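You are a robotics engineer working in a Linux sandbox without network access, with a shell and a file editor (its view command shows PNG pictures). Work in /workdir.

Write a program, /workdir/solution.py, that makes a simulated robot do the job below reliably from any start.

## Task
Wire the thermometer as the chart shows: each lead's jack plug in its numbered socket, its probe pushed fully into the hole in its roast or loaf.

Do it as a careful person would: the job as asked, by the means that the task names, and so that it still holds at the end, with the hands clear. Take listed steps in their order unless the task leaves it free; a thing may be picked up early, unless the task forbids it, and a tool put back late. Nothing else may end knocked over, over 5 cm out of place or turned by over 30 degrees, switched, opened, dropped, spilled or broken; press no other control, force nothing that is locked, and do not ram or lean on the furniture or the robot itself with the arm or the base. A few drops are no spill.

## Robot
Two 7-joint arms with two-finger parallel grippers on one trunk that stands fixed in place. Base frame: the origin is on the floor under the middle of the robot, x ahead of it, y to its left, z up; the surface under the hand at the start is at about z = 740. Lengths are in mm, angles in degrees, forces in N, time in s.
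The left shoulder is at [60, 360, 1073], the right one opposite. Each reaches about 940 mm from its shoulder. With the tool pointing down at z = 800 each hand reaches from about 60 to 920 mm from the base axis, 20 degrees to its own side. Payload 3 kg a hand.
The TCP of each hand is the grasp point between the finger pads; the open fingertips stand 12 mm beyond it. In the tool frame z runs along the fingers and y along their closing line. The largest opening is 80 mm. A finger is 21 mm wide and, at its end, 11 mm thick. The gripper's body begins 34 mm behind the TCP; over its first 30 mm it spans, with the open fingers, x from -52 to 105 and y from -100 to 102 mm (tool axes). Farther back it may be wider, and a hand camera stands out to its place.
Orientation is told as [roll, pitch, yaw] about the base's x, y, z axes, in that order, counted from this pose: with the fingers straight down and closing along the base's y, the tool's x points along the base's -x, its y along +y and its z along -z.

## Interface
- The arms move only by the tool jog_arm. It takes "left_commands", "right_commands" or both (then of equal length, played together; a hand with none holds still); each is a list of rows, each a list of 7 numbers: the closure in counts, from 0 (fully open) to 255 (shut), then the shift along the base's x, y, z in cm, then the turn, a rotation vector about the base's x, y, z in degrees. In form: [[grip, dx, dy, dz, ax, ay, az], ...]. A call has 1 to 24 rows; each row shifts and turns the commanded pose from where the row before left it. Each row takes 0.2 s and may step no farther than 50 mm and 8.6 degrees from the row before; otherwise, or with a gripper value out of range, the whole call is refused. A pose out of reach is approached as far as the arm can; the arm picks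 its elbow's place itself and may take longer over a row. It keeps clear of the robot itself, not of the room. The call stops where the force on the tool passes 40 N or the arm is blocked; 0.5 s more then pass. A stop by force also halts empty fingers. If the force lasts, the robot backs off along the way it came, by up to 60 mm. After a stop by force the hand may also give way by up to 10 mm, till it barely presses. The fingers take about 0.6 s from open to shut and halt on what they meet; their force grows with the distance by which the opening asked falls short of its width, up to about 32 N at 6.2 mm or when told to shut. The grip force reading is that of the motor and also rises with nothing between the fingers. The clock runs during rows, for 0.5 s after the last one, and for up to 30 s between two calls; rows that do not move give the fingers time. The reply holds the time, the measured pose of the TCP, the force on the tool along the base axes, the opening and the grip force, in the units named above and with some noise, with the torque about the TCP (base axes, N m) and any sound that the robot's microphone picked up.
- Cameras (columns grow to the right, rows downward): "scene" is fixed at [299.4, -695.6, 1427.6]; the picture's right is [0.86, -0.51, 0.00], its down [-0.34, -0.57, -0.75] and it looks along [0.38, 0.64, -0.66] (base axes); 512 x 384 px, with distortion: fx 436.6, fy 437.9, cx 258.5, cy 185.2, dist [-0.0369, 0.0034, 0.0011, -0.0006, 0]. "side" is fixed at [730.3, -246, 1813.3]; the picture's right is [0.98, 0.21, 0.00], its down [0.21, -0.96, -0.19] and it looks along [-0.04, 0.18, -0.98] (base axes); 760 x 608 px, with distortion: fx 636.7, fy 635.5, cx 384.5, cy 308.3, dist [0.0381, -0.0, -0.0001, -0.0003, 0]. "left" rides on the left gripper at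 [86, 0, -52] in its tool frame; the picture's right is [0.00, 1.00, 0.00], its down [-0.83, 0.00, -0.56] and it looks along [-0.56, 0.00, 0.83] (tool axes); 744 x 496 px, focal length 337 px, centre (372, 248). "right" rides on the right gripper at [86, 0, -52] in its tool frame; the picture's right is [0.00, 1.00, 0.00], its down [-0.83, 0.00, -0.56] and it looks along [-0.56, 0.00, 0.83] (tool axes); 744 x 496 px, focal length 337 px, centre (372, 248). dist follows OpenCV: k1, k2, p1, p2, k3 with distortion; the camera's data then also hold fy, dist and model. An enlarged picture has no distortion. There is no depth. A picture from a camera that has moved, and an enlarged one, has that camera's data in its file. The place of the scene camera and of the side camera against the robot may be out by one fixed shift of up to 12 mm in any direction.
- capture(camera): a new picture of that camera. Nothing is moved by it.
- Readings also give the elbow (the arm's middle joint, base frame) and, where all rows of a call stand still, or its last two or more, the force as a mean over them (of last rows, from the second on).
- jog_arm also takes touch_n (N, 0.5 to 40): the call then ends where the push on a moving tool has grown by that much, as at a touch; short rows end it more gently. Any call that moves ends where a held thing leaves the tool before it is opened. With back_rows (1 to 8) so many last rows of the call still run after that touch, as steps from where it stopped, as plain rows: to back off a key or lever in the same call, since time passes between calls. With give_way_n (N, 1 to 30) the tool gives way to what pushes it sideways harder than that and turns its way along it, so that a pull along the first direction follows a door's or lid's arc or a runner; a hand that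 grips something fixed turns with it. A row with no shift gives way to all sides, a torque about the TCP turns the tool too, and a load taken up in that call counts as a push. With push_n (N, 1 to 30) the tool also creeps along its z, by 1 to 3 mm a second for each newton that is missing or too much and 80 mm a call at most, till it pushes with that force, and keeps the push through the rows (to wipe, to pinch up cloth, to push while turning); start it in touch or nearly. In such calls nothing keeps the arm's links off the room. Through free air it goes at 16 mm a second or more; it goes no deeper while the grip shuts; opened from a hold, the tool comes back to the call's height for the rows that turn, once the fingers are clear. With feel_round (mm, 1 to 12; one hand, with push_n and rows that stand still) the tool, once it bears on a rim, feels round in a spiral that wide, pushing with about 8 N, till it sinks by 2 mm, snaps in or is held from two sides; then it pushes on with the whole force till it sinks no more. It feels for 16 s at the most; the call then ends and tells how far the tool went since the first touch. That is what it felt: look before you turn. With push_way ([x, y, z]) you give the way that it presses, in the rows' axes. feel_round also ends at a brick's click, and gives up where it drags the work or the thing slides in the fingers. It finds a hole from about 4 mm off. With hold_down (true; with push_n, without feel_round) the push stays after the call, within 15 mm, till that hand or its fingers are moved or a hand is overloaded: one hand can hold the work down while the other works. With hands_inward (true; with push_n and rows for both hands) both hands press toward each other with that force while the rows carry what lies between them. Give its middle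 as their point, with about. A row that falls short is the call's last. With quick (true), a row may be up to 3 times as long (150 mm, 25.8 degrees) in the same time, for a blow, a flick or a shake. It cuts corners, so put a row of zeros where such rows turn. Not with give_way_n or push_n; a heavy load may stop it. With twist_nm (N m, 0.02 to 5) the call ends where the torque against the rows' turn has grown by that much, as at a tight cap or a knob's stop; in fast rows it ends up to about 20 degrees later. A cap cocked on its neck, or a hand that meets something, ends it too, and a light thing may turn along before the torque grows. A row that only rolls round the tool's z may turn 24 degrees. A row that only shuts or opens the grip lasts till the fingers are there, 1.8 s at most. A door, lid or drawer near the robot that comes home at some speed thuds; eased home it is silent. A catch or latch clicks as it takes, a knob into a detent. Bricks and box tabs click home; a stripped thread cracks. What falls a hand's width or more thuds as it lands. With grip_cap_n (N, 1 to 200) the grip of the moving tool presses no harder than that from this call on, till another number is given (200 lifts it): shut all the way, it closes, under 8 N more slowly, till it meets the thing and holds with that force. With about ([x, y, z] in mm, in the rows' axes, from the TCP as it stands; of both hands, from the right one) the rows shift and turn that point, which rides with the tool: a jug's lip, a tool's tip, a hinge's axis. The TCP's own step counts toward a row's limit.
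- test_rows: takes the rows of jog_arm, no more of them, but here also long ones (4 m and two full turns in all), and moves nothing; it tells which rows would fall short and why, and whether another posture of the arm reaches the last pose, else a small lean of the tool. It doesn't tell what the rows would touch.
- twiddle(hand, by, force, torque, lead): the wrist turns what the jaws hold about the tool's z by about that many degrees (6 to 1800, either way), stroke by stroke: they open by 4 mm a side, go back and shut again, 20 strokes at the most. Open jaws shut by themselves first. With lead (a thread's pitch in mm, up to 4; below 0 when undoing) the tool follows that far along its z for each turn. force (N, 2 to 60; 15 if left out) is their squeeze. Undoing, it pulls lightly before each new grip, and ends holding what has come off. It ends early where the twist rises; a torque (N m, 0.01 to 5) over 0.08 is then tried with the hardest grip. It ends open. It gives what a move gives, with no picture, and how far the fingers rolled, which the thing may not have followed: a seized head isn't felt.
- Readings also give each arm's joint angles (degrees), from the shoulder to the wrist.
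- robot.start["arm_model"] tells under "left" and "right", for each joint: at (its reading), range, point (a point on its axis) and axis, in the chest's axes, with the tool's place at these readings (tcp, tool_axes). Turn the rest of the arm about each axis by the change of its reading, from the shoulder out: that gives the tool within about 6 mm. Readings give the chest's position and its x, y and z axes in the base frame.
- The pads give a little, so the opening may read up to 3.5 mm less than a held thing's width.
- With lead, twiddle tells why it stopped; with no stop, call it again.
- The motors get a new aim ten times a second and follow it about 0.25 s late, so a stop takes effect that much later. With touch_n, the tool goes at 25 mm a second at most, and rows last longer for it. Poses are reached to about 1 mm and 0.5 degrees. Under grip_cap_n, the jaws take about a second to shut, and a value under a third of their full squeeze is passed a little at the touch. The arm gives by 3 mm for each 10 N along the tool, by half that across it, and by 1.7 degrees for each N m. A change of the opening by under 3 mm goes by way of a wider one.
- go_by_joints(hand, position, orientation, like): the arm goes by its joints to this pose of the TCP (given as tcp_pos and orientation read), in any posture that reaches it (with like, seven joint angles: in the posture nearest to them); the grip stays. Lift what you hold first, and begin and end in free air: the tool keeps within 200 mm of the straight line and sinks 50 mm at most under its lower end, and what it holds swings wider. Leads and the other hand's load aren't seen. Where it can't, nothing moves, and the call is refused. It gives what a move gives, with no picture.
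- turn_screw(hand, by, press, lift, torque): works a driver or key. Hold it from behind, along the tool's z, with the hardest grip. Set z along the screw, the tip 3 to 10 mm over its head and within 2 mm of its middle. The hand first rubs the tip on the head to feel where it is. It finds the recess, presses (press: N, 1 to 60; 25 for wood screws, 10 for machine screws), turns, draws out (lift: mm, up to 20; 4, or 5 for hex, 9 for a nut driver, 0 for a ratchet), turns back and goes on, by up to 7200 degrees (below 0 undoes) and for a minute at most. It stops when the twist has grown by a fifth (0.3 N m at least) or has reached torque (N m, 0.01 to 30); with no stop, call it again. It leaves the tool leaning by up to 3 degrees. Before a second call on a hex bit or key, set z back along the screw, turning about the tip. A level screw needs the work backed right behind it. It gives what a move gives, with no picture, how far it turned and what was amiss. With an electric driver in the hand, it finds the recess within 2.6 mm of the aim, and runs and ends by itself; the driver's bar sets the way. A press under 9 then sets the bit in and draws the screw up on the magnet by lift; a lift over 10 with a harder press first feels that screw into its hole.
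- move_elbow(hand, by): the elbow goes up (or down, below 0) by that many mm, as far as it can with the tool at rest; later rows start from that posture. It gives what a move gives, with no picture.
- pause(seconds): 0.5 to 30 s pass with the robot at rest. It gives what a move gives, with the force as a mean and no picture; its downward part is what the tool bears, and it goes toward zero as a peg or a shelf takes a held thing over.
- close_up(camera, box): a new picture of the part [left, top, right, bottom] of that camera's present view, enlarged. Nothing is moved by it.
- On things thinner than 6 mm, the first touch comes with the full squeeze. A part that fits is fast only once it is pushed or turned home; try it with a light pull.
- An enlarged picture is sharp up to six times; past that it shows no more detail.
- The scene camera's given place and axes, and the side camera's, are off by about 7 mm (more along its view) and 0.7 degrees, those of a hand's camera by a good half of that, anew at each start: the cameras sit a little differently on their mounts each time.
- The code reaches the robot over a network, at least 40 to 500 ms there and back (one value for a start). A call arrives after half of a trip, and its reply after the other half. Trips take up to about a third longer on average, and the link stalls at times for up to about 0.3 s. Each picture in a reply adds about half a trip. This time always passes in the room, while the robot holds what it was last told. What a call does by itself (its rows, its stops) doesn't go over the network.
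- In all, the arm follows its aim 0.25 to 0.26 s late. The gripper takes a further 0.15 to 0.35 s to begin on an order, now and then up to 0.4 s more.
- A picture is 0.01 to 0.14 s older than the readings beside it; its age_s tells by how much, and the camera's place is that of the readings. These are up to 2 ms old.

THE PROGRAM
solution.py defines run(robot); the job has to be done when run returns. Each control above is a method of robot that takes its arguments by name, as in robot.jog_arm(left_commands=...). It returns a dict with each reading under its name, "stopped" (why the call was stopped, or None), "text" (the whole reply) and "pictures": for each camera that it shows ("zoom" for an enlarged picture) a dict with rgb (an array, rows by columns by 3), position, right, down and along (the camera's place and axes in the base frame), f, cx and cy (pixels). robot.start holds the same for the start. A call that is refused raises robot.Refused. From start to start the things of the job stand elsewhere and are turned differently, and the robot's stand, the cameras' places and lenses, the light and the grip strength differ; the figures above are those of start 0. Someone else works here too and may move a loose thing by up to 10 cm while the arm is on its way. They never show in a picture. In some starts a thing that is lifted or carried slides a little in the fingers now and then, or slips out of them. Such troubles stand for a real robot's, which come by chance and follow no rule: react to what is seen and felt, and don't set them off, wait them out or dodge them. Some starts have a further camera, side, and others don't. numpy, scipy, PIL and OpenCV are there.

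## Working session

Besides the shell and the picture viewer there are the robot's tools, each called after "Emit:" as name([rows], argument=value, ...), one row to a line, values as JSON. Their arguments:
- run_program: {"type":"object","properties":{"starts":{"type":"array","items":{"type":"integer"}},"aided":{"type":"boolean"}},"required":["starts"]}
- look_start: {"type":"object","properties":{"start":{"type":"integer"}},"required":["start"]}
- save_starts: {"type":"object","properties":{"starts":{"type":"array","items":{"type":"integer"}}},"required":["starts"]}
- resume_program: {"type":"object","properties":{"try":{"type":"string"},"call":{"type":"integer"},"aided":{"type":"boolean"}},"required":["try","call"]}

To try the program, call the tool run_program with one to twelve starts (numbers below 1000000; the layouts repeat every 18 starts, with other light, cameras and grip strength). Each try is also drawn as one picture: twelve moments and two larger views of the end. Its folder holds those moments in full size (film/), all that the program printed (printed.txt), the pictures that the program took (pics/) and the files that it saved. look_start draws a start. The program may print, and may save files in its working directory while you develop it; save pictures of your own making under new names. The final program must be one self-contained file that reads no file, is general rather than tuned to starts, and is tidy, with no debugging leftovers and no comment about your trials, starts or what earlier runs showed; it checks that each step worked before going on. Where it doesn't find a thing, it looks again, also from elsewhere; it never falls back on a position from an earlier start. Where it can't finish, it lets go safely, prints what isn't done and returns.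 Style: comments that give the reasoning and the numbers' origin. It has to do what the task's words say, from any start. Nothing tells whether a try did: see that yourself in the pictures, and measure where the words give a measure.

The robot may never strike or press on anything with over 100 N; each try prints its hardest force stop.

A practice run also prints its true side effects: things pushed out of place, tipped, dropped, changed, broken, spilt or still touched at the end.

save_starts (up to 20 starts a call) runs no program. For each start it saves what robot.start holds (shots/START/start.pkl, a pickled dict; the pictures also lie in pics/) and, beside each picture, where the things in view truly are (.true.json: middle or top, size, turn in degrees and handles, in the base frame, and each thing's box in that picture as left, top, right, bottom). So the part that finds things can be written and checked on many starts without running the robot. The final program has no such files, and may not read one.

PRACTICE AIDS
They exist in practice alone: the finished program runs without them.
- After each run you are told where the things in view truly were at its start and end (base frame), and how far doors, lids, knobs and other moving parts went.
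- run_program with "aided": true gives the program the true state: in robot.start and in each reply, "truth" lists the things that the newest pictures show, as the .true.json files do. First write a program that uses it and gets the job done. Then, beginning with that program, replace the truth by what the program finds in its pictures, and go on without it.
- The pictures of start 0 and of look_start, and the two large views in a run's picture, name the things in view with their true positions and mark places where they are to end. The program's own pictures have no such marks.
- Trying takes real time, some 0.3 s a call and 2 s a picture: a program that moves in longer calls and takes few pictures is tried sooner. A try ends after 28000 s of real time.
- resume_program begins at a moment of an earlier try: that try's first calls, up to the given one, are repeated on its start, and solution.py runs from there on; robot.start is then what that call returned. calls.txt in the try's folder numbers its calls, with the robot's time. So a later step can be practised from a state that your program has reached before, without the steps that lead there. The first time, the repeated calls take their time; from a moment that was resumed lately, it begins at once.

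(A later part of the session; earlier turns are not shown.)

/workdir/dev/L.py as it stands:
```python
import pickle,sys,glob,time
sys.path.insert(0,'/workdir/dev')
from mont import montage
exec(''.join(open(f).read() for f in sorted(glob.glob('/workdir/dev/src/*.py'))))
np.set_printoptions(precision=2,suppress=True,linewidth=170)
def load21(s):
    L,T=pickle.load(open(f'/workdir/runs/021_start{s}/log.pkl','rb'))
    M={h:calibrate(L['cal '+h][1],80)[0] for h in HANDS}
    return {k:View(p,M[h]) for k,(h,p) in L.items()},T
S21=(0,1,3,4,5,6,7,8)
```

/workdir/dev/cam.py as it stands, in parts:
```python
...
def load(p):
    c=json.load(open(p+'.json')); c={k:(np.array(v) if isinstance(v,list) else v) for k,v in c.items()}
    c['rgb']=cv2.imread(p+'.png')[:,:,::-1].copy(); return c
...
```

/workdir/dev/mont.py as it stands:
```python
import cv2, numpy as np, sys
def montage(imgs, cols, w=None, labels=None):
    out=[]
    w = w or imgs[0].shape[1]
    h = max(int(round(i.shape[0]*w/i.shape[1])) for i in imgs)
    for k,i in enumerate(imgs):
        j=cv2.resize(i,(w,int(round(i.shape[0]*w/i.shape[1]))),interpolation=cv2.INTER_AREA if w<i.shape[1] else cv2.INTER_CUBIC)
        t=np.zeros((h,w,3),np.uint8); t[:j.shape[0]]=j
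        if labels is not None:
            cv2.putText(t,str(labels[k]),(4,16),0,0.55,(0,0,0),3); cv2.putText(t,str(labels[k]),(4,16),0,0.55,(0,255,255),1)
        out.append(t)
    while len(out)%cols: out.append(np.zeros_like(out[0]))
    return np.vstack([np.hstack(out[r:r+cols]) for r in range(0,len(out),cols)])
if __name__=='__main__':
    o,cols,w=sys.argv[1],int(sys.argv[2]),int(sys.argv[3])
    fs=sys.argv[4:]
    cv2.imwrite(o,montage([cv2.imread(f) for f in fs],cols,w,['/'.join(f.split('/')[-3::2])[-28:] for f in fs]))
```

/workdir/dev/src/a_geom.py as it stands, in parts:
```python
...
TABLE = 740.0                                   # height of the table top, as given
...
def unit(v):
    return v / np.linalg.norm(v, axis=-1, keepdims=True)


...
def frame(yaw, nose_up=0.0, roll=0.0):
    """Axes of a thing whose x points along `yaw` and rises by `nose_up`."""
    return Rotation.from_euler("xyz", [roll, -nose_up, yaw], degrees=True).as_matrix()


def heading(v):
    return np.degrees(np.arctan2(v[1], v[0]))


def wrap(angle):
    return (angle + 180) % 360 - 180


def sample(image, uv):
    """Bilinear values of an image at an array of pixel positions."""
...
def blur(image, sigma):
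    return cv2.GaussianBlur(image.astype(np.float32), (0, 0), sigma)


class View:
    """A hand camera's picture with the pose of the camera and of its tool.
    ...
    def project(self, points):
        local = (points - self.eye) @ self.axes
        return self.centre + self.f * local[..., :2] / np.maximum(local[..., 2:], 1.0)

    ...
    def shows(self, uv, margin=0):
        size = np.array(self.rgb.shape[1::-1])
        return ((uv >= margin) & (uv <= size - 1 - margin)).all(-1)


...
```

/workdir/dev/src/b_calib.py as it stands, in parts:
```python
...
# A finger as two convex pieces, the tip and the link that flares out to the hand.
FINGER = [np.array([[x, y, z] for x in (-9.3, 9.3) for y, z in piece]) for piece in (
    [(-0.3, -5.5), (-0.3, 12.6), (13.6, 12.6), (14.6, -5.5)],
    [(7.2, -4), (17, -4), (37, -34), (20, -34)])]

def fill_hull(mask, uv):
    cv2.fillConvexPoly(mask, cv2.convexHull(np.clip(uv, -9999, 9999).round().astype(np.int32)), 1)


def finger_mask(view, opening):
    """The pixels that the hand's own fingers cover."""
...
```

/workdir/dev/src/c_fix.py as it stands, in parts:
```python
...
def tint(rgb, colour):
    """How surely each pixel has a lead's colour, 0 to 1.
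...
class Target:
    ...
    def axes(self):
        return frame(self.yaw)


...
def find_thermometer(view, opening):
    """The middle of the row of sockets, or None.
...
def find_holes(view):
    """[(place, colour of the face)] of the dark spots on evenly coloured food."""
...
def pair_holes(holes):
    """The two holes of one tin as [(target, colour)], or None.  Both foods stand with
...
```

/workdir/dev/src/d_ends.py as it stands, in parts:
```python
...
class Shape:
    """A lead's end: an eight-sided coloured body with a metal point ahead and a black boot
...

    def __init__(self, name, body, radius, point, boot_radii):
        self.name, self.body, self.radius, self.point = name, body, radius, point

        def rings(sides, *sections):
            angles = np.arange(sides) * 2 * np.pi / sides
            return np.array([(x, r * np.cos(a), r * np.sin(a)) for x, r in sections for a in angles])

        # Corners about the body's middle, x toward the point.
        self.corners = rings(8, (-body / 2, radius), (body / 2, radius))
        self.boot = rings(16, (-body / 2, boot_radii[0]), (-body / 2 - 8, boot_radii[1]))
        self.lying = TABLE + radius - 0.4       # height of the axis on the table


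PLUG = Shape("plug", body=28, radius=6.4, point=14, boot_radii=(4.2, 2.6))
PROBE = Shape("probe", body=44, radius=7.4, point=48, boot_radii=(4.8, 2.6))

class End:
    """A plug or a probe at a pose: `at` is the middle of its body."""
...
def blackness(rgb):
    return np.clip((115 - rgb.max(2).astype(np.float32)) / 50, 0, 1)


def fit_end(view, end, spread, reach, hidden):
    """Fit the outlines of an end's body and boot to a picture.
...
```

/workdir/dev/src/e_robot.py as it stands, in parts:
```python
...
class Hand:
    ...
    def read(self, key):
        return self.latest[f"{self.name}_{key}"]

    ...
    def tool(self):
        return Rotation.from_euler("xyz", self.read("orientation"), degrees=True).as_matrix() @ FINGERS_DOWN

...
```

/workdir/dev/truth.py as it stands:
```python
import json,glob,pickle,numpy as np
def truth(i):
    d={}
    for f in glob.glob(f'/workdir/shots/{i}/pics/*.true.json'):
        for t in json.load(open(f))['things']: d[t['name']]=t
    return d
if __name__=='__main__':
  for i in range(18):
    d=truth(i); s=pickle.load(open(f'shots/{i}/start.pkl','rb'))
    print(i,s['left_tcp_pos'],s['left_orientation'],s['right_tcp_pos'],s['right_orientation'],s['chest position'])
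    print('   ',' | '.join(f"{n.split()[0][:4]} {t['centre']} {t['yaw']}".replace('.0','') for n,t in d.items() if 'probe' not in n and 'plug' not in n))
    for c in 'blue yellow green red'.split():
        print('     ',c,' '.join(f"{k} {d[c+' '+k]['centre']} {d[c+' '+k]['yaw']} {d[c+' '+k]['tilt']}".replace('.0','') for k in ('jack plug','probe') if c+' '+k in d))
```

View /workdir/view/a.png

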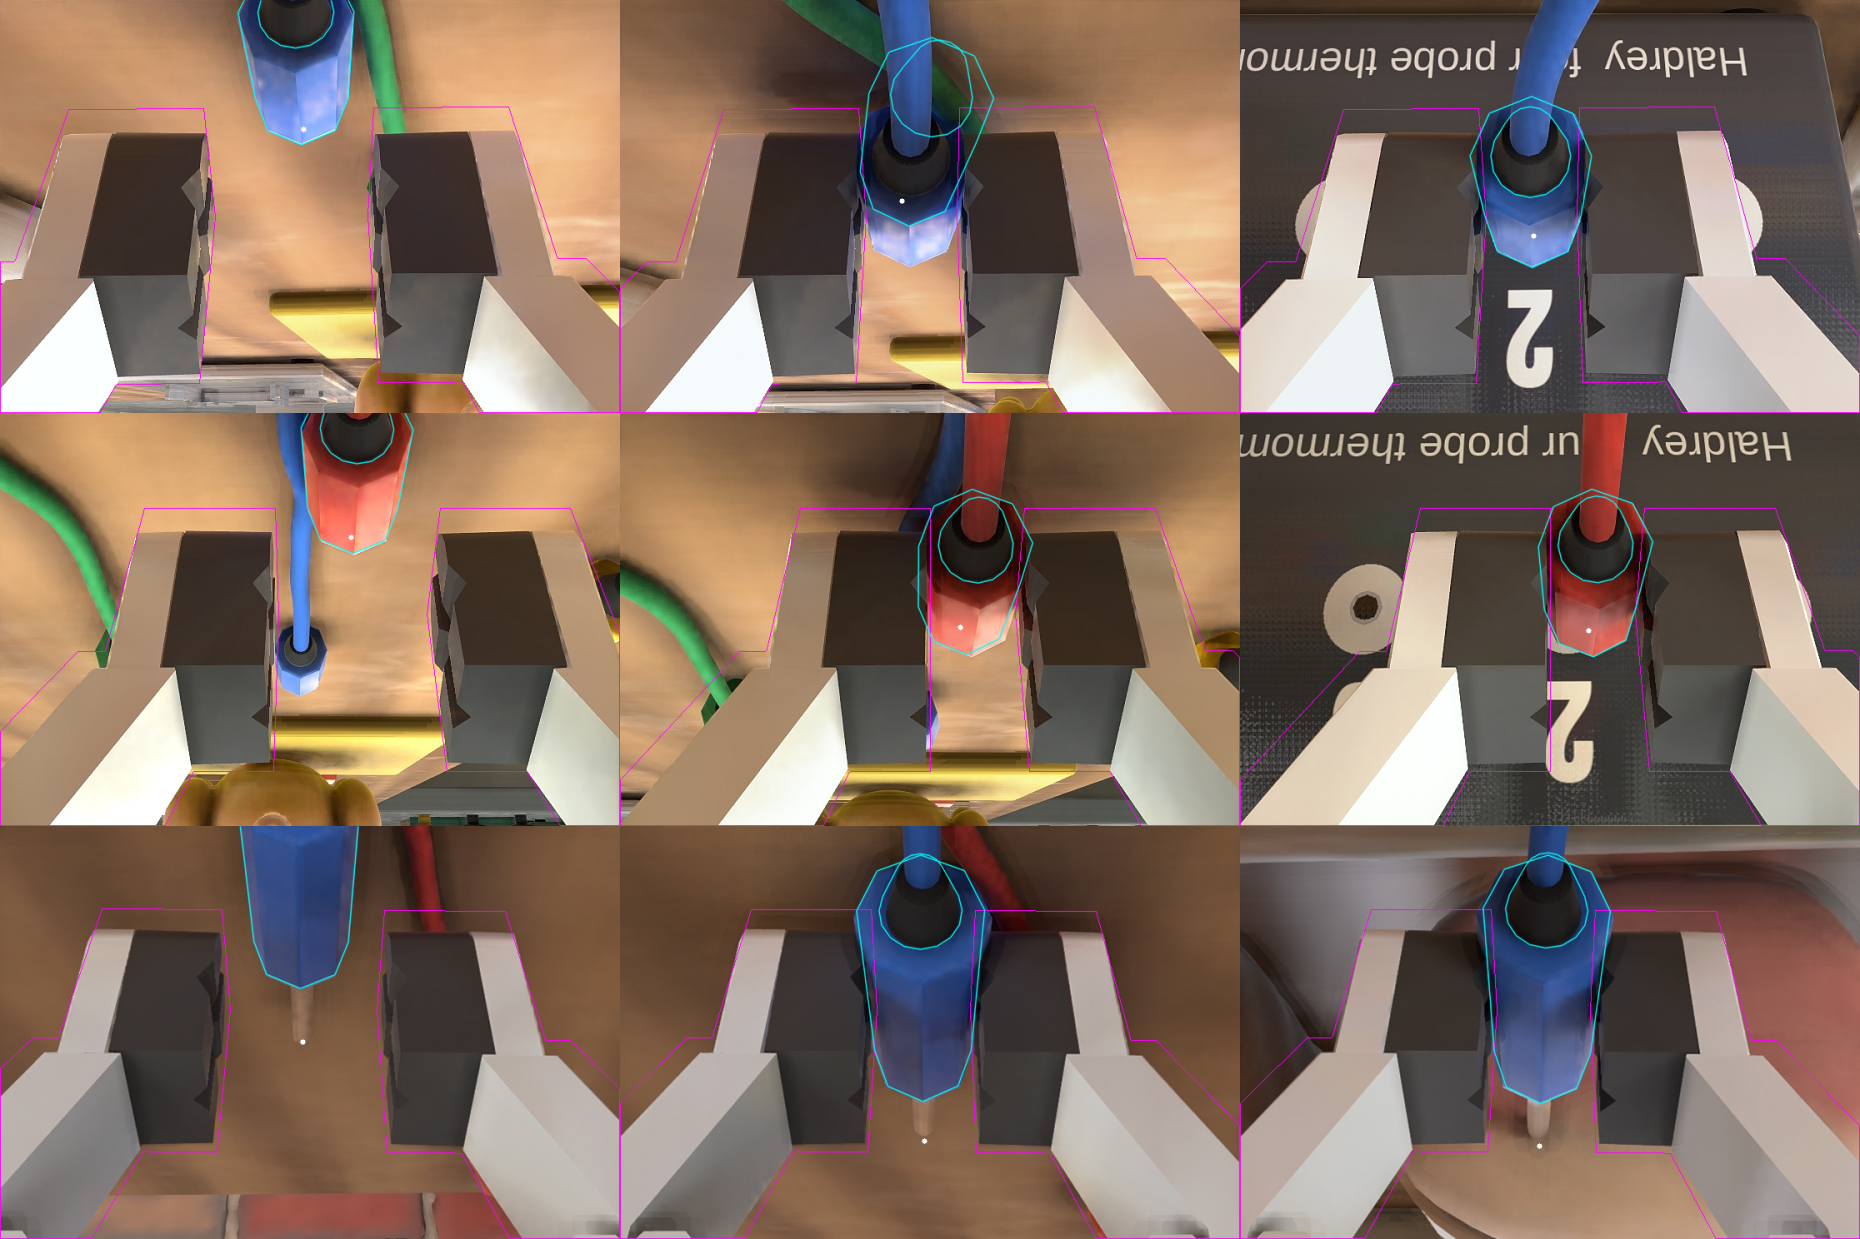

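```bash
cd /workdir && python3 - <<'E'
s=open('dev/src/b_calib.py').read()
s=s.replace("[(-0.3, -5.5), (-0.3, 12.6), (13.6, 12.6), (14.6, -5.5)]","[(0, -5.3), (0, 11), (13.6, 11), (14.6, -5.3)]").replace("for x in (-9.3, 9.3)","for x in (-8.6, 8.6)").replace("[(7.2, -4), (17, -4), (37, -34), (20, -34)]","[(7.4, -4.6), (15.5, -4.6), (34, -34), (21, -34)]")
open('dev/src/b_calib.py','w').write(s)
E
cat > /tmp/t8.py <<'E'
exec(open('dev/L.py').read())
M=pickle.load(open('dev/mounts.pkl','rb'))
CASES={13:('blue',PLUG),5:('red',PLUG),11:('red',PLUG),6:('yellow',PLUG),0:('yellow',PLUG),2:('blue',PROBE)}
D=[]
for s,(col,sh) in CASES.items():
    L=pickle.load(open(f'runs/020_start{s}/log.pkl','rb'))
    for i in (0,1,3,4):
        l=L[i]; v=View(l['pic'],M[s,l['h']]); T={t['name']:t for t in l['truth']}; t=T.get(col+(' jack plug' if sh is PLUG else ' probe'))
        if t is None: continue
        yaw=heading(v.tool[:,1])-90; A=frame(yaw,t['tilt']-90); cen=np.array(t['centre']); mid=cen-A[:,0]*(3 if sh is PLUG else 20)
        D.append((sh.name,i,v,col,mid,A,finger_mask(v,l['w']),t['tilt']-90))
for name,opts in (('plug',[(28,r,b) for r in (6.0,6.2,6.4) for b in (3.6,3.8,4.0)]),('probe',[(44,r,b) for r in (7.0,7.2,7.4) for b in (3.6,3.8,4.2)])):
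  for body,r,b in opts:
    sh=Shape(name,body,r,14,(b,2.6)); R={0:[],1:[],3:[]}
    for n,i,v,col,mid,A,hid,up in D:
        if n!=name: continue
        f,q=fit_end(v,End(col,sh,mid,A),(6,3,4,4,8),4,hid); R[min(i,3)].append(np.r_[((f.at-mid)@A)[[0,2]],f.nose_up-up,q])
    print(name,body,r,b,*[np.mean(x,0) for x in R.values()],np.std(R[3],0))
E
python3 /tmp/t8.py
```

```text
plug 28 6.0 3.6 [-6.8   2.14 -1.83  0.85] [-4.87  0.83 -0.91  0.75] [-5.25  0.44 -0.83  0.77] [1.33 0.37 0.29 0.1 ]
plug 28 6.0 3.8 [-6.2   1.85 -1.2   0.86] [-3.72  0.5  -0.28  0.78] [-3.69 -0.14 -0.81  0.86] [0.71 0.36 2.01 0.08]
plug 28 6.0 4.0 [-5.72  1.61 -0.59  0.76] [-1.71  0.03  0.58  0.63] [-1.07 -0.78 -0.    0.82] [0.84 0.43 2.08 0.06]
plug 28 6.2 3.6 [-3.77  1.01 -1.59  0.8 ] [-2.57  0.26 -0.92  0.69] [-3.   -0.09 -0.82  0.71] [0.85 0.42 0.32 0.1 ]
plug 28 6.2 3.8 [-3.55  0.85 -1.08  0.87] [-1.81  0.01 -0.4   0.79] [-1.98 -0.35 -0.08  0.84] [1.04 0.54 0.71 0.13]
plug 28 6.2 4.0 [-3.21  0.65 -0.49  0.84] [ 0.08 -0.46  0.4   0.77] [ 0.03 -0.92  0.42  0.89] [0.74 0.45 0.3  0.09]
plug 28 6.4 3.6 [-0.3  -0.26 -1.2   0.79] [-0.27 -0.32 -0.95  0.64] [-0.96 -0.59 -0.84  0.66] [0.8  0.5  0.47 0.1 ]
plug 28 6.4 3.8 [-0.6  -0.24 -0.81  0.83] [ 0.62 -0.58 -0.41  0.73] [ 0.08 -0.89 -0.27  0.74] [1.18 0.53 0.44 0.11]
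plug 28 6.4 4.0 [-0.47 -0.39 -0.34  0.87] [ 1.59 -0.88  0.16  0.83] [ 1.42 -1.27  0.3   0.91] [0.82 0.49 0.27 0.09]
probe 44 7.0 3.6 [-7.7   1.47 -0.09  0.8 ] [-3.69  1.79 -1.07  0.56] [-2.82  0.03 -1.25  0.76] [0.03 0.54 0.24 0.01]
probe 44 7.0 3.8 [-7.7   1.47 -0.09  0.8 ] [-2.46  1.25 -0.31  0.5 ] [-1.92 -0.41 -0.72  0.84] [0.02 0.52 0.26 0.01]
probe 44 7.0 4.2 [-7.7   1.47 -0.09  0.8 ] [ 1.69 -0.38  1.1   0.35] [ 1.77 -1.92  0.71  0.62] [0.05 0.56 0.25 0.08]
probe 44 7.2 3.6 [-4.28 -0.03 -0.09  0.81] [-1.66  0.97 -0.84  0.54] [-1.04 -0.69 -1.05  0.73] [0.01 0.54 0.28 0.02]
probe 44 7.2 3.8 [-4.3  -0.02 -0.08  0.81] [-0.8   0.6  -0.28  0.61] [-0.2  -1.11 -0.61  0.81] [0.05 0.55 0.24 0.01]
probe 44 7.2 4.2 [-4.31 -0.02 -0.07  0.81] [ 3.25 -1.01  1.19  0.45] [ 3.09 -2.48  0.77  0.76] [0.1  0.58 0.25 0.04]
probe 44 7.4 3.6 [-0.88 -1.56  0.04  0.8 ] [ 0.41  0.15 -0.57  0.51] [ 0.83 -1.49 -0.88  0.7 ] [0.04 0.52 0.29 0.02]
probe 44 7.4 3.8 [-0.95 -1.54  0.09  0.8 ] [ 0.93 -0.08 -0.2   0.55] [ 1.6  -1.83 -0.43  0.74] [0.03 0.56 0.3  0.01]
probe 44 7.4 4.2 [-0.86 -1.56  0.05  0.8 ] [ 3.52 -1.17  1.01  0.57] [ 3.82 -2.85  0.63  0.88] [0.   0.54 0.26 0.  ]
```

```bash
cd /workdir && sed -i 's/body=28, radius=6.4, point=14, boot_radii=(4.2, 2.6)/body=28, radius=6.32, point=14/; s/body=44, radius=7.4, point=48, boot_radii=(4.8, 2.6)/body=44, radius=7.33, point=48/; s/, point, boot_radii):/, point):/; s/boot_radii\[0\]/3.97/; s/boot_radii\[1\]/2.6/; s/TABLE + radius - 0.4 /TABLE + radius - 0.3 /' dev/src/d_ends.py; sed -n '/^def run/,$p' runs/017_start3/solution.py; cut -c1-190 runs/017_start3/printed.txt | tail -32; sed -n '/^def run/,$p' runs/012_start3/solution.py; cut -c1-200 runs/012_start3/printed.txt | tail -30; grep -n "fall short" dev/e*.py | head
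```

```text
def run(robot):
    b=Bot(robot); h='left'; TH=22
    b.call('pause',seconds=.5); b.cmd[h]=b.pose(h); b.grip[h]=255
    Z=[250,300,494,463]
    N=('red jack plug','grey thermometer')
    b.snap(h,'start',Z)
    r=b.jog(h,[[255,0,0,0,0,0,0]]*4,grip_cap_n=2); b.show(h,'cap'); brief(b,*N)
    for i in range(4):
        r=b.jog(h,[[255,0,0,0,0,-1,0]]*4+[[255,0,0,0,0,0,0]]*3,about=[2,0,-9]); b.show(h,'pivot'); print(b.last.get('left_mean force')); b.snap(h,'pivot',Z); brief(b,*N)
    r=b.jog(h,[[255,0,0,0,0,0,0]]*4,grip_cap_n=200); b.show(h,'cap'); brief(b,*N)
    b.snap(h,'tight',Z)
    for i in range(12):
        r=b.jog(h,[[255,.1,0,0,0,0,0]]+[[255,0,0,0,0,0,0]]*3); b.show(h,'push'); print(b.last.get('left_mean force')); brief(b,*N)
        if r.get('heard'): break
    b.snap(h,'in',Z)
    b.cmd[h]=b.pose(h)
    b.setgrip(h,180); b.snap(h,'open',Z); brief(b,*N)
    b.rel(h,[-20,0,40]); b.snap(h,'away'); brief(b,*N)
    save('log',b.log)
[-0.06, -0.77, -0.11]
    [('plug', [745.0, -47.0, 787.0], -25.0, 92), ('thermometer', [813.0, 10.0, 804.0], -90.0, 0)]
12 cap left [729.7, -46.7, 797.2] [-0.3, -37.9, 0.1] F [-0.5, -0.1, 0.1] w 11.2 23.2  
    [('plug', [745.0, -47.0, 787.0], -32.0, 92), ('thermometer', [813.0, 10.0, 804.0], -90.0, 0)]
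14 push left [730.2, -46.7, 797.1] [-0.3, -37.9, 0.1] F [-1.7, -0.8, -0.2] w 11.1 23.3  
[-1.11, 0.09, 0.03]
    [('plug', [745.0, -47.0, 787.0], -32.0, 92), ('thermometer', [813.0, 10.0, 804.0], -90.0, 0)]
15 push left [731.1, -45.2, 798.0] [-0.3, -37.9, 0.1] F [-4.5, 0.5, 0.7] w 11.1 22.7  
[-3.2, 0.44, 0.72]
    [('plug', [746.0, -47.0, 787.0], -31.0, 92), ('thermometer', [813.0, 10.0, 804.0], -90.0, 0)]
16 push left [731.4, -46.6, 797.5] [-0.3, -37.8, 0.0] F [-5.3, 0.1, 0.1] w 11.1 22.9  
[-4.95, 0.22, 0.5]
    [('plug', [747.0, -47.0, 787.0], -31.0, 92), ('thermometer', [813.0, 10.0, 804.0], -90.0, 0)]
17 push left [732.6, -46.9, 796.6] [-0.2, -37.8, 0.1] F [-6.9, 0.8, 0.4] w 11.1 23.3  
[-6.82, 0.83, 0.5]
    [('plug', [747.0, -47.0, 787.0], -31.0, 92), ('thermometer', [813.0, 10.0, 804.0], -90.0, 0)]
18 push left [732.5, -46.7, 797.6] [-0.2, -37.8, 0.0] F [-6.2, 0.2, 0.3] w 11.1 23.6  
[-6.77, 1.03, 0.48]
    [('plug', [748.0, -47.0, 787.0], -35.0, 92), ('thermometer', [813.0, 10.0, 804.0], -90.0, 0)]
19 push left [733.8, -47.5, 797.4] [-0.3, -37.9, 0.0] F [-6.3, -0.5, 2.4] w 11.1 23.0  
[-6.79, 0.27, 1.46]
    [('plug', [750.0, -47.0, 787.0], -33.0, 92), ('thermometer', [813.0, 10.0, 804.0], -90.0, 0)]
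20 push left [734.1, -46.9, 797.0] [-0.3, -37.9, 0.1] F [-6.9, 1.2, 2.8] w 11.1 22.9  
[-6.6, 0.78, 1.56]
    [('plug', [750.0, -47.0, 787.0], -32.0, 92), ('thermometer', [813.0, 10.0, 804.0], -90.0, 0)]
21 push left [735.6, -46.9, 797.4] [-0.3, -37.9, 0.1] F [-6.1, 0.4, 1.7] w 11.1 23.6  {'heard': 'snap'}
[-6.65, 0.94, 1.58]
    [('plug', [751.0, -47.0, 787.0], -31.0, 92), ('thermometer', [813.0, 10.0, 804.0], -90.0, 0)]
23 grip left [735.6, -46.8, 797.3] [-0.3, -37.9, 0.1] F [-0.4, 0.6, 0.0] w 24.0 0.1  
    [('plug', [751.0, -48.0, 788.0], -46.0, 91), ('thermometer', [813.0, 10.0, 804.0], -90.0, 0)]
25 move [715.6 -46.9 837.4] left [716.3, -47.2, 836.4] [-0.3, -37.9, 0.1] F [-0.3, -0.8, -0.1] w 24.0 0.1  
    [('plug', [751.0, -48.0, 788.0], -46.0, 91), ('thermometer', [813.0, 10.0, 804.0], -90.0, 0)]
def run(robot):
    b=Bot(robot); h='right'
    b.call('pause',seconds=.5); b.cmd[h]=b.pose(h); b.grip[h]=255
    Z=[250,300,494,463]
    N=('blue probe','pork roast','roasting tin')
    b.move(h,[688,-188.7,789.2],step=3); b.snap(h,'pre',Z); brief(b,*N)
    u=np.array([1,-.0175,0])
    for i in range(30):
        r=b.rel(h,u*2,settle=3); print('     ',b.last.get('right_mean force')); brief(b,*N)
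        if i%3==0: b.snap(h,'push',Z)
        if b.last['right_mean force'][0]<-16: break
    b.snap('left','obs')
    for i in range(10):
        r=b.rel(h,-u,settle=3); print('     ',b.last.get('right_mean force')); brief(b,*N)
    save('log',b.log)
45 move [ 747.  -189.7  789.2] right [746.7, -188.5, 790.5] [0.0, -15.0, -1.0] F [-4.2, 0.3, 1.4] w 12.8 23.1  
      [-3.95, 0.74, 1.78]
    [('probe', [779.0, -190.0, 785.0], -175.0, 91), ('roast', [864.0, -191.0, 782.0], -91.0, 0), ('tin', [859.0, -261.0, 749.0], -91.0, 0)]
46 move [ 746.  -189.7  789.2] right [746.7, -188.4, 790.5] [-0.1, -15.0, -1.1] F [-3.2, -1.6, 0.6] w 12.8 22.5  
      [-1.75, -0.85, 0.64]
    [('probe', [779.0, -190.0, 784.0], -176.0, 91), ('roast', [864.0, -191.0, 782.0], -91.0, 0), ('tin', [859.0, -261.0, 749.0], -91.0, 0)]
47 move [ 745.  -189.7  789.2] right [746.7, -188.4, 790.5] [-0.1, -15.0, -1.1] F [-0.8, 0.4, -0.8] w 12.8 23.2  
      [-0.25, 0.05, -0.2]
    [('probe', [779.0, -190.0, 785.0], -172.0, 91), ('roast', [864.0, -191.0, 782.0], -91.0, 0), ('tin', [859.0, -261.0, 749.0], -91.0, 0)]
48 move [ 744.  -189.7  789.2] right [745.0, -189.6, 790.9] [-0.1, -15.0, -1.1] F [3.3, 0.5, -1.8] w 12.8 23.6  
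      [3.1, -0.05, -1.86]
    [('probe', [778.0, -190.0, 785.0], -168.0, 91), ('roast', [862.0, -191.0, 782.0], -91.0, 0), ('tin', [859.0, -261.0, 749.0], -91.0, 0)]
49 move [ 743.  -189.7  789.2] right [744.8, -189.7, 790.8] [0.0, -15.1, -1.0] F [4.9, 1.6, -0.7] w 12.8 23.5  
      [4.34, 0.82, -1.39]
    [('probe', [778.0, -190.0, 785.0], -166.0, 91), ('roast', [862.0, -191.0, 782.0], -91.0, 0), ('tin', [859.0, -261.0, 749.0], -91.0, 0)]
50 move [ 742.  -189.6  789.2] right [744.9, -191.5, 792.3] [0.0, -15.2, -1.0] F [4.5, -0.1, -0.4] w 12.8 23.5  
      [4.15, 0.36, -0.43]
    [('probe', [776.0, -190.0, 785.0], -163.0, 91), ('roast', [861.0, -192.0, 782.0], -91.0, 0), ('tin', [858.0, -261.0, 749.0], -91.0, 0)]
51 move [ 741.  -189.6  789.2] right [744.7, -191.5, 792.3] [0.0, -15.2, -1.0] F [3.8, -0.9, -0.4] w 12.8 23.0  
      [4.48, 0.56, -0.65]
    [('probe', [776.0, -190.0, 785.0], -163.0, 91), ('roast', [861.0, -192.0, 782.0], -91.0, 0), ('tin', [858.0, -261.0, 749.0], -91.0, 0)]
52 move [ 740.  -189.6  789.2] right [743.0, -190.6, 791.1] [0.0, -15.3, -0.9] F [3.8, 2.0, -0.6] w 12.8 23.3  
      [4.12, 1.79, -0.44]
    [('probe', [774.0, -190.0, 785.0], -161.0, 91), ('roast', [861.0, -192.0, 782.0], -91.0, 0), ('tin', [858.0, -261.0, 749.0], -91.0, 0)]
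53 move [ 739.  -189.6  789.2] right [742.5, -190.4, 791.0] [0.1, -15.5, -1.1] F [6.2, -0.3, 1.6] w 12.8 23.4  
      [5.6, -0.28, 1.01]
    [('probe', [774.0, -190.0, 785.0], -165.0, 91), ('roast', [861.0, -192.0, 782.0], -91.0, 0), ('tin', [858.0, -261.0, 749.0], -91.0, 0)]
54 move [ 738.  -189.6  789.2] right [740.8, -190.1, 791.5] [0.1, -15.4, -1.1] F [4.2, -0.7, 0.0] w 12.8 23.3  
      [4.64, -0.2, -0.22]
    [('probe', [773.0, -190.0, 785.0], -164.0, 91), ('roast', [860.0, -192.0, 782.0], -91.0, 0), ('tin', [858.0, -261.0, 749.0], -91.0, 0)]
```

```bash
cd /workdir && grep -v "^ *\[(" runs/012_start3/printed.txt | paste - - | awk '{print $1,$3,$4,$NF,$(NF-1),$(NF-2),$(NF-3),$(NF-4)}' | head -34 | cut -c1-90 | paste - - ; grep "probe" runs/012_start3/printed.txt | awk '{printf "%s%s ",$2,$8}' ; echo; grep -rn "test_rows" dev/*.py | cut -c1-260; grep -rh -m2 "short" runs/*/printed.txt | cut -c1-400 | head -5; sed -n '/^def run/,$p' runs/019_start3/solution.py;  cut -c1-170 runs/019_start3/printed.txt | tail -12
```

```text
2 [ 688. 23.0 12.8 w 1.0] -0.2,	[-0.02, -0.2] 6 22.8 12.8 w -1.0] 0.1,
[-0.04, -0.39] 7 23.3 12.8 w -0.7] 1.6,	[-0.32, -0.2] 8 22.7 12.8 w 2.3] 1.3,
[-0.72, 1.54] 10 22.7 12.8 w 0.2] 2.1,	[-0.06, 0.57] 11 23.0 12.8 w 2.8] 0.0,
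[-0.79, 1.34] 12 23.1 12.8 w 2.6] -0.7,	[-1.25, 2.38] 14 22.9 12.8 w 1.9] 1.3,
[-0.32, 1.48] 15 23.6 12.8 w 0.7] -0.3,	[-0.3, 1.02] 16 22.6 12.8 w 2.1] 1.4,
[-0.53, 1.61] 18 23.0 12.8 w 3.1] 0.5,	[-1.97, 3.12] 19 22.6 12.8 w 1.9] 1.1,
[-1.11, 1.28] 20 22.4 12.8 w -0.1] -0.4,	[-0.6, 0.05] 22 23.1 12.8 w 2.4] 0.5,
[-2.12, 1.33] 23 23.5 12.8 w 2.3] 1.4,	[-3.79, 2.43] 24 23.4 12.8 w 2.9] 1.3,
[-3.37, 2.83] 26 23.3 12.8 w 3.3] 0.7,	[-4.51, 2.63] 27 22.6 12.8 w 4.0] -0.2,
[-4.37, 2.91] 28 23.1 12.8 w 3.1] 0.2,	[-4.76, 2.7] 30 23.1 12.8 w 4.6] -0.3,
[-5.38, 3.85] 31 23.7 12.8 w 1.7] 1.0,	[-4.12, 1.73] 32 22.6 12.8 w 1.5] 1.7,
[-3.57, 1.19] 34 23.0 12.8 w 0.9] 1.6,	[-3.2, 1.31] 35 23.2 12.8 w 1.7] 1.6,
[-3.47, 1.2] 36 22.8 12.8 w 1.4] 0.8,	[-3.62, 1.44] 38 'snap'} {'heard': 22.5 12.8 w
[-4.01, 1.9] 39 23.2 12.8 w 2.5] 0.0,	[-8.59, 2.93] 40 23.0 12.8 w 2.5] 1.5,
[-8.74, 2.69] 42 23.5 12.8 w 5.7] -0.1,	[-8.83, 2.74] 43 22.7 12.8 w 3.4] 0.7,
[-6.68, 1.89] 45 23.1 12.8 w 1.4] 0.3,	[-3.95, 1.78] 46 22.5 12.8 w 0.6] -1.6,
[-1.75, 0.64] 47 23.2 12.8 w -0.8] 0.4,	[-0.25, -0.2] 48 23.6 12.8 w -1.8] 0.5,
[720.0,[856.0, [723.0,[856.0, [725.0,[856.0, [727.0,[856.0, [730.0,[856.0, [732.0,[856.0, [734.0,[856.0, [735.0,[856.0, [737.0,[856.0, [738.0,[856.0, [741.0,[856.0, [743.0,[856.0, [745.0,[856.0, [747.0,[856.0, [749.0,[856.0, [751.0,[856.0, [752.0,[856.0, [755.0,[856.0, [757.0,[856.0, [758.0,[856.0, [760.0,[856.0, [762.0,[856.0, [765.0,[857.0, [767.0,[857.0, [768.0,[857.0, [770.0,[857.0, [772.0,[857.0, [772.0,[857.0, [774.0,[859.0, [777.0,[861.0, [779.0,[864.0, [779.0,[864.0, [779.0,[864.0, [779.0,[864.0, [778.0,[862.0, [778.0,[862.0, [776.0,[861.0, [776.0,[861.0, [774.0,[861.0, [774.0,[861.0, [773.0,[860.0, 
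dev/e1.py:20:    r=b.call('test_rows',left_commands=[[0,60,0,0,0,0,0]]); print(r)
dev/e11.py:17:                r=b.call('test_rows',left_commands=rows(b,h,[([x,y,860],R),([x,y,755],R)]))
dev/e11.py:28:                r=b.call('test_rows',left_commands=rows(b,h,[([x-60,y,860],R),([x,y,795],R)]))
{'stopped': None, 'text': 'left hand would fall short: row 1 (row 1: the arm is stretched; short by 341.0 mm and 0.0 degrees; no clear posture reaches the last pose from here)', 'left hand would fall short': 'row 1 (row 1: the arm is stretched; short by 341.0 mm and 0.0 degrees; no clear posture reaches the last pose from here)', 'truth': [{'name': 'blue probe lead', 'centre': [671.0, -105.0, 742.
left hand out of reach, approached as far as the arm can: row 5 (row 5: the arm is stretched; short by 0.0 mm and 0.0 degrees)
34 move [ 640. -490.  745.] right [640.5, -488.0, 791.9] [-0.1, -42.0, 0.4] F [0.6, 0.9, 0.3] w 1.3 0.0  {'right hand out of reach, approached as far as the arm can': 'row 8 (row 8: joint 6 at its end (1 is at the shoulder); short by 5.0 mm and 0.0 degrees)', 'stops so far': '1, the hardest at 40 N'}
39 move [ 640. -490.  810.] right [640.8, -489.9, 842.0] [-0.1, -45.1, 0.3] F [0.1, 0.5, 0.7] w 1.3 0.0  {'right hand out of reach, approached as far as the arm can': 'row 2 (row 2: joint 6 at its end (1 is at the shoulder); short by 13.0 mm and 4.0 degrees)', 'stops so far': '1, the hardest at 40 N'}
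left hand would fall short: row 1, 2 (row 1: the arm is stretched; short by 65.0 mm and 12.0 degrees; no clear posture reaches the last pose from here)
def run(robot):
    b=Bot(robot)
    b.last=dict(b.last,truth=b.call('capture',camera='scene')['truth']+b.call('capture',camera='left')['truth']+b.call('capture',camera='right')['truth'])
    E=[b.end('green','probe'),b.end('green','jack plug')]
    for h,(c,yaw),back,N in zip(('left','right'),E,(52,27),(('green probe','beef roast','roasting tin'),('green jack plug','pork roast'))):
        top(b,h,690,c[1])
        u=np.array([np.cos(np.radians(yaw)),np.sin(np.radians(yaw)),0])
        p=c-u*back+[11,0,0]; p[2]=755
        b.grip[h]=250
        b.move(h,p+[0,0,60],rpy2R([0,-22,0])); b.move(h,p+[0,0,12],step=15,settle=2)
        down(b,h,755); b.rel(h,[0,0,1]); b.snap(h,'down'); brief(b,*N)
        for i in range(2):
            b.rel(h,[-30,0,0],step=5); b.snap(h,'rake'); brief(b,*N)
        b.rel(h,[3,0,40])
        top(b,h,690,c[1]); brief(b,*N)
    save('log',b.log)
23 move [ 691. -188.  815.] right [692.6, -189.0, 813.4] [0.1, -21.9, -0.5] F [0.1, 0.8, 1.4] w 1.6 0.0  
24 move [ 691. -188.  767.] right [691.3, -186.9, 766.9] [0.1, -22.0, -0.3] F [0.3, -0.6, 0.5] w 1.6 0.0  
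25 move [ 691. -188.  751.] right [692.3, -187.2, 754.0] [0.1, -22.0, -0.3] F [-0.2, -0.2, -0.1] w 1.7 0.2 stopped in row 10 (right hand): the force on the tool changed b
26 move [ 692.3 -187.2  755. ] right [691.6, -186.5, 757.5] [0.2, -22.0, -0.3] F [0.1, 0.0, -0.3] w 1.6 0.0  
    [('plug', [664.0, -215.0, 747.0], 177.0, 90), ('roast', [856.0, -191.0, 782.0], -91.0, 0)]
28 move [ 662.3 -187.2  755. ] right [662.5, -185.4, 756.7] [0.0, -22.1, -0.2] F [2.7, 0.4, 2.5] w 1.6 0.1  
    [('plug', [650.0, -214.0, 746.0], -180.0, 91), ('roast', [856.0, -191.0, 782.0], -91.0, 0)]
30 move [ 632.3 -187.2  755. ] right [633.1, -188.0, 757.4] [0.0, -22.0, -0.3] F [0.3, -0.6, 0.4] w 1.6 0.0  
    [('plug', [619.0, -213.0, 747.0], -179.0, 93), ('roast', [856.0, -191.0, 782.0], -91.0, 0)]
32 move [ 635.3 -187.2  795. ] right [635.9, -188.6, 798.3] [0.0, -22.0, -0.3] F [0.3, -0.9, 0.4] w 1.6 0.1  
33 move [ 630. -215.  900.] right [629.7, -216.8, 900.8] [0.1, 9.9, 0.4] F [0.4, -0.1, 0.4] w 1.6 0.1  
    [('plug', [620.0, -213.0, 747.0], -179.0, 93), ('roast', [856.0, -191.0, 782.0], -91.0, 0)]awk: cmd. line:1: (FILENAME=- FNR=41) fatal: attempt to access field -1
```

```bash
cd /workdir && cat >> dev/src/d_ends.py <<'E'


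# ------------------------------------------------------------------ room for the hand

class Block:
    """An upright box on the table that the hand must keep off: `ahead` is its range along
    the target's heading, `half` its half width."""

    def __init__(self, name, target, ahead, half, top):
        self.name, self.axes, self.top = name, target.axes, top
        self.middle = np.r_[target.at[:2], TABLE] + self.axes[:, 0] * np.mean(ahead)
        self.half = np.array([np.ptp(ahead) / 2, half, top - TABLE])

    def distance(self, points):
        """Of the nearest point; below zero where one is inside."""
        out = np.abs((points - self.middle) @ self.axes) - self.half
        return (np.linalg.norm(np.maximum(out, 0), axis=1) + np.minimum(out.max(1), 0)).min()

    def corners(self):
        return self.middle + np.array(list(itertools.product((-1, 1), (-1, 1), (0, 1)))) * self.half @ self.axes.T


def box_points(*ranges):
    return np.array(list(itertools.product(*(np.linspace(a, b, int((b - a) / 11) + 2) for a, b in ranges))))


# The gripper in the tool frame, found by touching the table with it at many tilts: the wide
# body, a narrow housing that stands out opposite the camera, and the camera.
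GRIPPER = np.concatenate([box_points((-24, 24), (-102, 102), (-100, -34)),
                          box_points((-52.5, -24), (-20, 20), (-100, -45)),
                          box_points((76, 98), (-25, 25), (-80, -44))])
HOUSING_CORNER = np.array([-52.5, 0, -45])


def clearance(tcp, tool, opening, blocks):
    """The least distance between the hand at this pose and the blocks."""
    finger = np.concatenate(FINGER + [(FINGER[1] + FINGER[1][::-1]) / 2]) + [0, opening / 2, 0]
    points = tcp + np.concatenate([GRIPPER, finger, finger * [1, -1, 1]]) @ tool.T
    return min(block.distance(points) for block in blocks)


# ------------------------------------------------------------- the table seen from above

def grid(*values):
    return np.array(list(itertools.product(*values)), float)


class Survey:
    """The leads on the table, from one picture by each hand."""

    def __init__(self, views, blocks):
        self.views, self.hidden, self.tints, self.black = views, [], [], []
        for view in views:
            hidden = finger_mask(view, 80)
            for block in blocks:        # the foods have the leads' colours too
                fill_hull(hidden, view.project(block.corners()))
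            self.hidden.append(hidden)
            self.tints.append({colour: tint(view.rgb, colour) * (1 - hidden) for colour in COLOURS})
            self.black.append(blackness(view.rgb) * (1 - hidden))

    def nearest(self, point):
        return int(np.argmin([abs(view.eye[1] - point[1]) for view in self.views]))

    def colour_at(self, colour, points):
        uv = [view.project(points) for view in self.views]
        values = [sample(tints[colour], at) * view.shows(at) for tints, view, at in zip(self.tints, self.views, uv)]
        away = [np.abs(points[..., 1] - view.eye[1]) for view in self.views]
        return np.choose(np.argmin(away, 0), values)

    def guesses(self, colour, shape):
        """[(score, end)]: the best places for this end, best first."""
        sides = [view.eye[1] for view in self.views]
        xs, ys = np.arange(440, 860, 2.0), np.arange(min(sides) - 340, max(sides) + 340, 2.0)
        places = np.stack(np.meshgrid(xs, ys, [shape.lying], indexing="ij"), -1)[:, :, 0]
        flat = self.colour_at(colour, places)
        # Wider than a cable (3.8 mm), yet no large patch such as a chopping board.
        places = places[(cv2.blur(flat, (5, 5)) > 0.6) & (cv2.blur(flat, (19, 19)) < 0.6)]
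        half, r = shape.body / 2, shape.radius
        parts = [grid(np.linspace(2 - half, half - 2, 9), (-0.55 * r, 0, 0.55 * r), [0]),   # the body
                 grid(np.linspace(-half, half, 7), (-r - 3.5, r + 3.5), [0]),               # beside it
                 grid([half + 3, half + 6, -half - 3], (-4, 4), (-r, r)),                   # past its ends
                 grid([-half - 3, -half - 5, -half - 7], [0], [0]),                         # the boot
                 grid([-half - 13, -half - 18], (-3, -1, 1, 3), [-2])]                      # the cable
        cuts = np.cumsum([len(part) for part in parts])[:-1]
        found = []
        for k, view in enumerate(self.views):
            own = np.array([p for p in places if self.nearest(p) == k]).reshape(-1, 3)
            for yaw in range(0, 360 * bool(len(own)), 8):
                uv = view.project(own[:, None] + np.concatenate(parts) @ frame(yaw).T)
                body, beside, past, _, cable = np.split(sample(self.tints[k][colour], uv), cuts, axis=1)
                boot = sample(self.black[k], uv[:, cuts[2]:cuts[3]]).max(1)
                # Seen aslant, either the top or the bottom rim of an end face lengthens the body.
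                past = past.reshape(len(own), -1, 2).min(2).mean(1)
                score = (2 * body.mean(1) - 1 - 0.5 * beside.mean(1) - past
                         + 0.3 * boot + 0.2 * cable.reshape(len(own), 2, -1).max(2).mean(1))
                found += [(score[i], own[i], yaw) for i in np.argsort(-score)[:40] if score[i] > 0.3]
        best = []
        for score, at, yaw in sorted(found, key=lambda f: -f[0]):
            if len(best) < 3 and all(np.linalg.norm(at - other.at) > 25 for _, other in best):
                best.append((score, End(colour, shape, at, frame(yaw))))
        return best

    def find(self, colour, shapes):
        """The loose ends of one lead; one that can't be seen is left out."""
        def worth(choice):
            ends = [end for _, end in choice if end]
            clash = len(ends) == 2 and np.linalg.norm(ends[0].at - ends[1].at) < 16
            return sum(score for score, _ in choice) - 9 * clash

        options = [self.guesses(colour, shape) + [(0.5, None)] for shape in shapes]
        ends = []
        for _, end in max(itertools.product(*options), key=worth):
            if end:
                k = self.nearest(end.at)
                ends.append(fit_end(self.views[k], end, (3, 3, 1, 5, 3), 1, self.hidden[k])[0])
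        return ends
E
cat > /tmp/t9.py <<'E'
exec(open('dev/L.py').read())
from truth import truth
for s in S21:
    V,T=load21(s); T={**truth(s),**truth(s+18),**T}; th=find_thermometer(V['therm'],80); B=[Block('t',th,(0,100),85,868)]
    for k in ('tin left','tin right'):
        for g,c in pair_holes(find_holes(V[k])): B.append(Block('f',g,(-3,175),58,845))
    t0=time.time(); S=Survey([V['survey left'],V['survey right']],B); o=[]
    for c in COLOURS:
        G=[[round(float(g[0]),2) for g in S.guesses(c,sh)] for sh in (PLUG,PROBE)]
        for e in S.find(c,(PLUG,PROBE)):
            t=T[c+(' jack plug' if e.shape is PLUG else ' probe')]; cen=np.array(t['centre']); co=np.array(T[c+' probe lead']['corners']); b=co[np.argmin(np.linalg.norm(co-cen,axis=1))]
            mid=cen-unit(cen-b)*(3 if e.shape is PLUG else 20); o.append(f"{c[0]}{e.shape.name[:2]} {(e.at-mid).round().astype(int).tolist()} {wrap(e.yaw-heading(cen-b)):.0f} {G[e.shape is PROBE][:2]}".replace(', ',','))
    print(s,round(time.time()-t0,1),*o)
E
python3 /tmp/t9.py
```

```text
0 2.6 bpl [0,0,0] 0 [1.5,1.13] bpr [0,1,2] -0 [1.49,0.83] ypl [1,1,0] 1 [1.5,1.01] ypr [0,0,2] 0 [1.49,0.92] gpl [1,2,0] -0 [1.5,1.24] gpr [1,0,1] -1 [1.5,1.26] rpl [1,0,1] -0 [1.5,0.93] rpr [1,2,2] -0 [1.5,0.84]
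1 2.3 bpl [-3,0,-1] -1 [1.5,1.12] bpr [1,2,1] 0 [1.5,0.83] ypl [1,1,0] -0 [1.45,0.96] ypr [-3,0,1] 0 [1.5,0.84] gpl [1,2,-1] 3 [1.5,1.13] gpr [-3,-1,0] -1 [1.5,1.15] rpl [-4,0,1] 2 [1.5,0.97] rpr [1,1,0] -0 [1.48,0.89]
3 2.7 bpl [-2,-1,0] 2 [1.5,1.12] bpr [-1,3,1] 1 [1.5,0.83] ypl [-1,2,0] -0 [1.5,0.97] ypr [-2,-1,1] 1 [1.5,0.87] gpl [-1,3,0] -0 [1.5,1.22] gpr [-2,0,1] 1 [1.5,1.24] rpl [-2,0,1] 0 [1.5,1.03] rpr [0,2,2] 1 [1.5,0.84]
4 2.8 bpl [-1,0,-1] -1 [1.5,1.15] bpr [0,1,1] 0 [1.5,0.87] ypl [0,1,0] -1 [1.44,1.02] ypr [-1,0,1] 0 [1.5,0.89] gpl [0,1,0] 2 [1.48,1.15] gpr [-1,0,1] 0 [1.5,1.22] rpl [-1,1,0] 0 [1.5,0.97] rpr [-1,1,0] 0 [1.42,0.85]
5 3.3 bpl [1,1,0] 1 [1.5,1.11] bpr [1,0,0] 0 [1.5,0.83] ypl [1,0,0] 1 [1.5,0.96] ypr [2,0,1] 0 [1.5,0.83] gpl [1,1,-1] 1 [1.5,1.2] gpr [1,1,0] -1 [1.5,1.24] rpl [2,1,0] 1 [1.5,1.08] rpr [0,0,0] -1 [1.5,0.95]
6 3.6 bpl [-1,-1,-1] -2 [1.5,1.11] bpr [0,-1,0] -0 [1.5,0.9] ypl [1,-2,-1] -1 [1.45,1.01] ypr [0,0,0] 1 [1.5,0.87] gpl [0,-1,0] -1 [1.5,1.16] gpr [-1,0,1] -1 [1.5,1.22] rpl [-1,0,0] 0 [1.5,0.99] rpr [1,0,0] -1 [1.5,0.86]
7 3.5 bpl [1,1,0] 0 [1.5,1.09] bpr [-2,1,-1] -1 [1.5,0.87] ypl [-1,0,0] 1 [1.5,1.04] ypr [2,1,0] -0 [1.5,0.96] gpl [-1,1,0] 0 [1.5,1.15] gpr [1,0,0] -1 [1.5,0.89] rpl [0,1,0] -0 [1.5,1.05] rpr [-1,0,0] 0 [1.5,0.85]
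8 3.4 bpl [-1,0,0] -0 [1.5,1.06] bpr [1,0,0] 1 [1.5,0.83] ypl [2,0,0] 2 [1.5,0.96] ypr [0,-1,2] -0 [1.5,0.86] gpl [1,1,0] -1 [1.5,1.25] gpr [0,0,-1] 2 [1.5,1.24] rpl [2,0,0] -1 [1.5,1.01] rpr [1,1,0] 0 [1.5,0.9]
```

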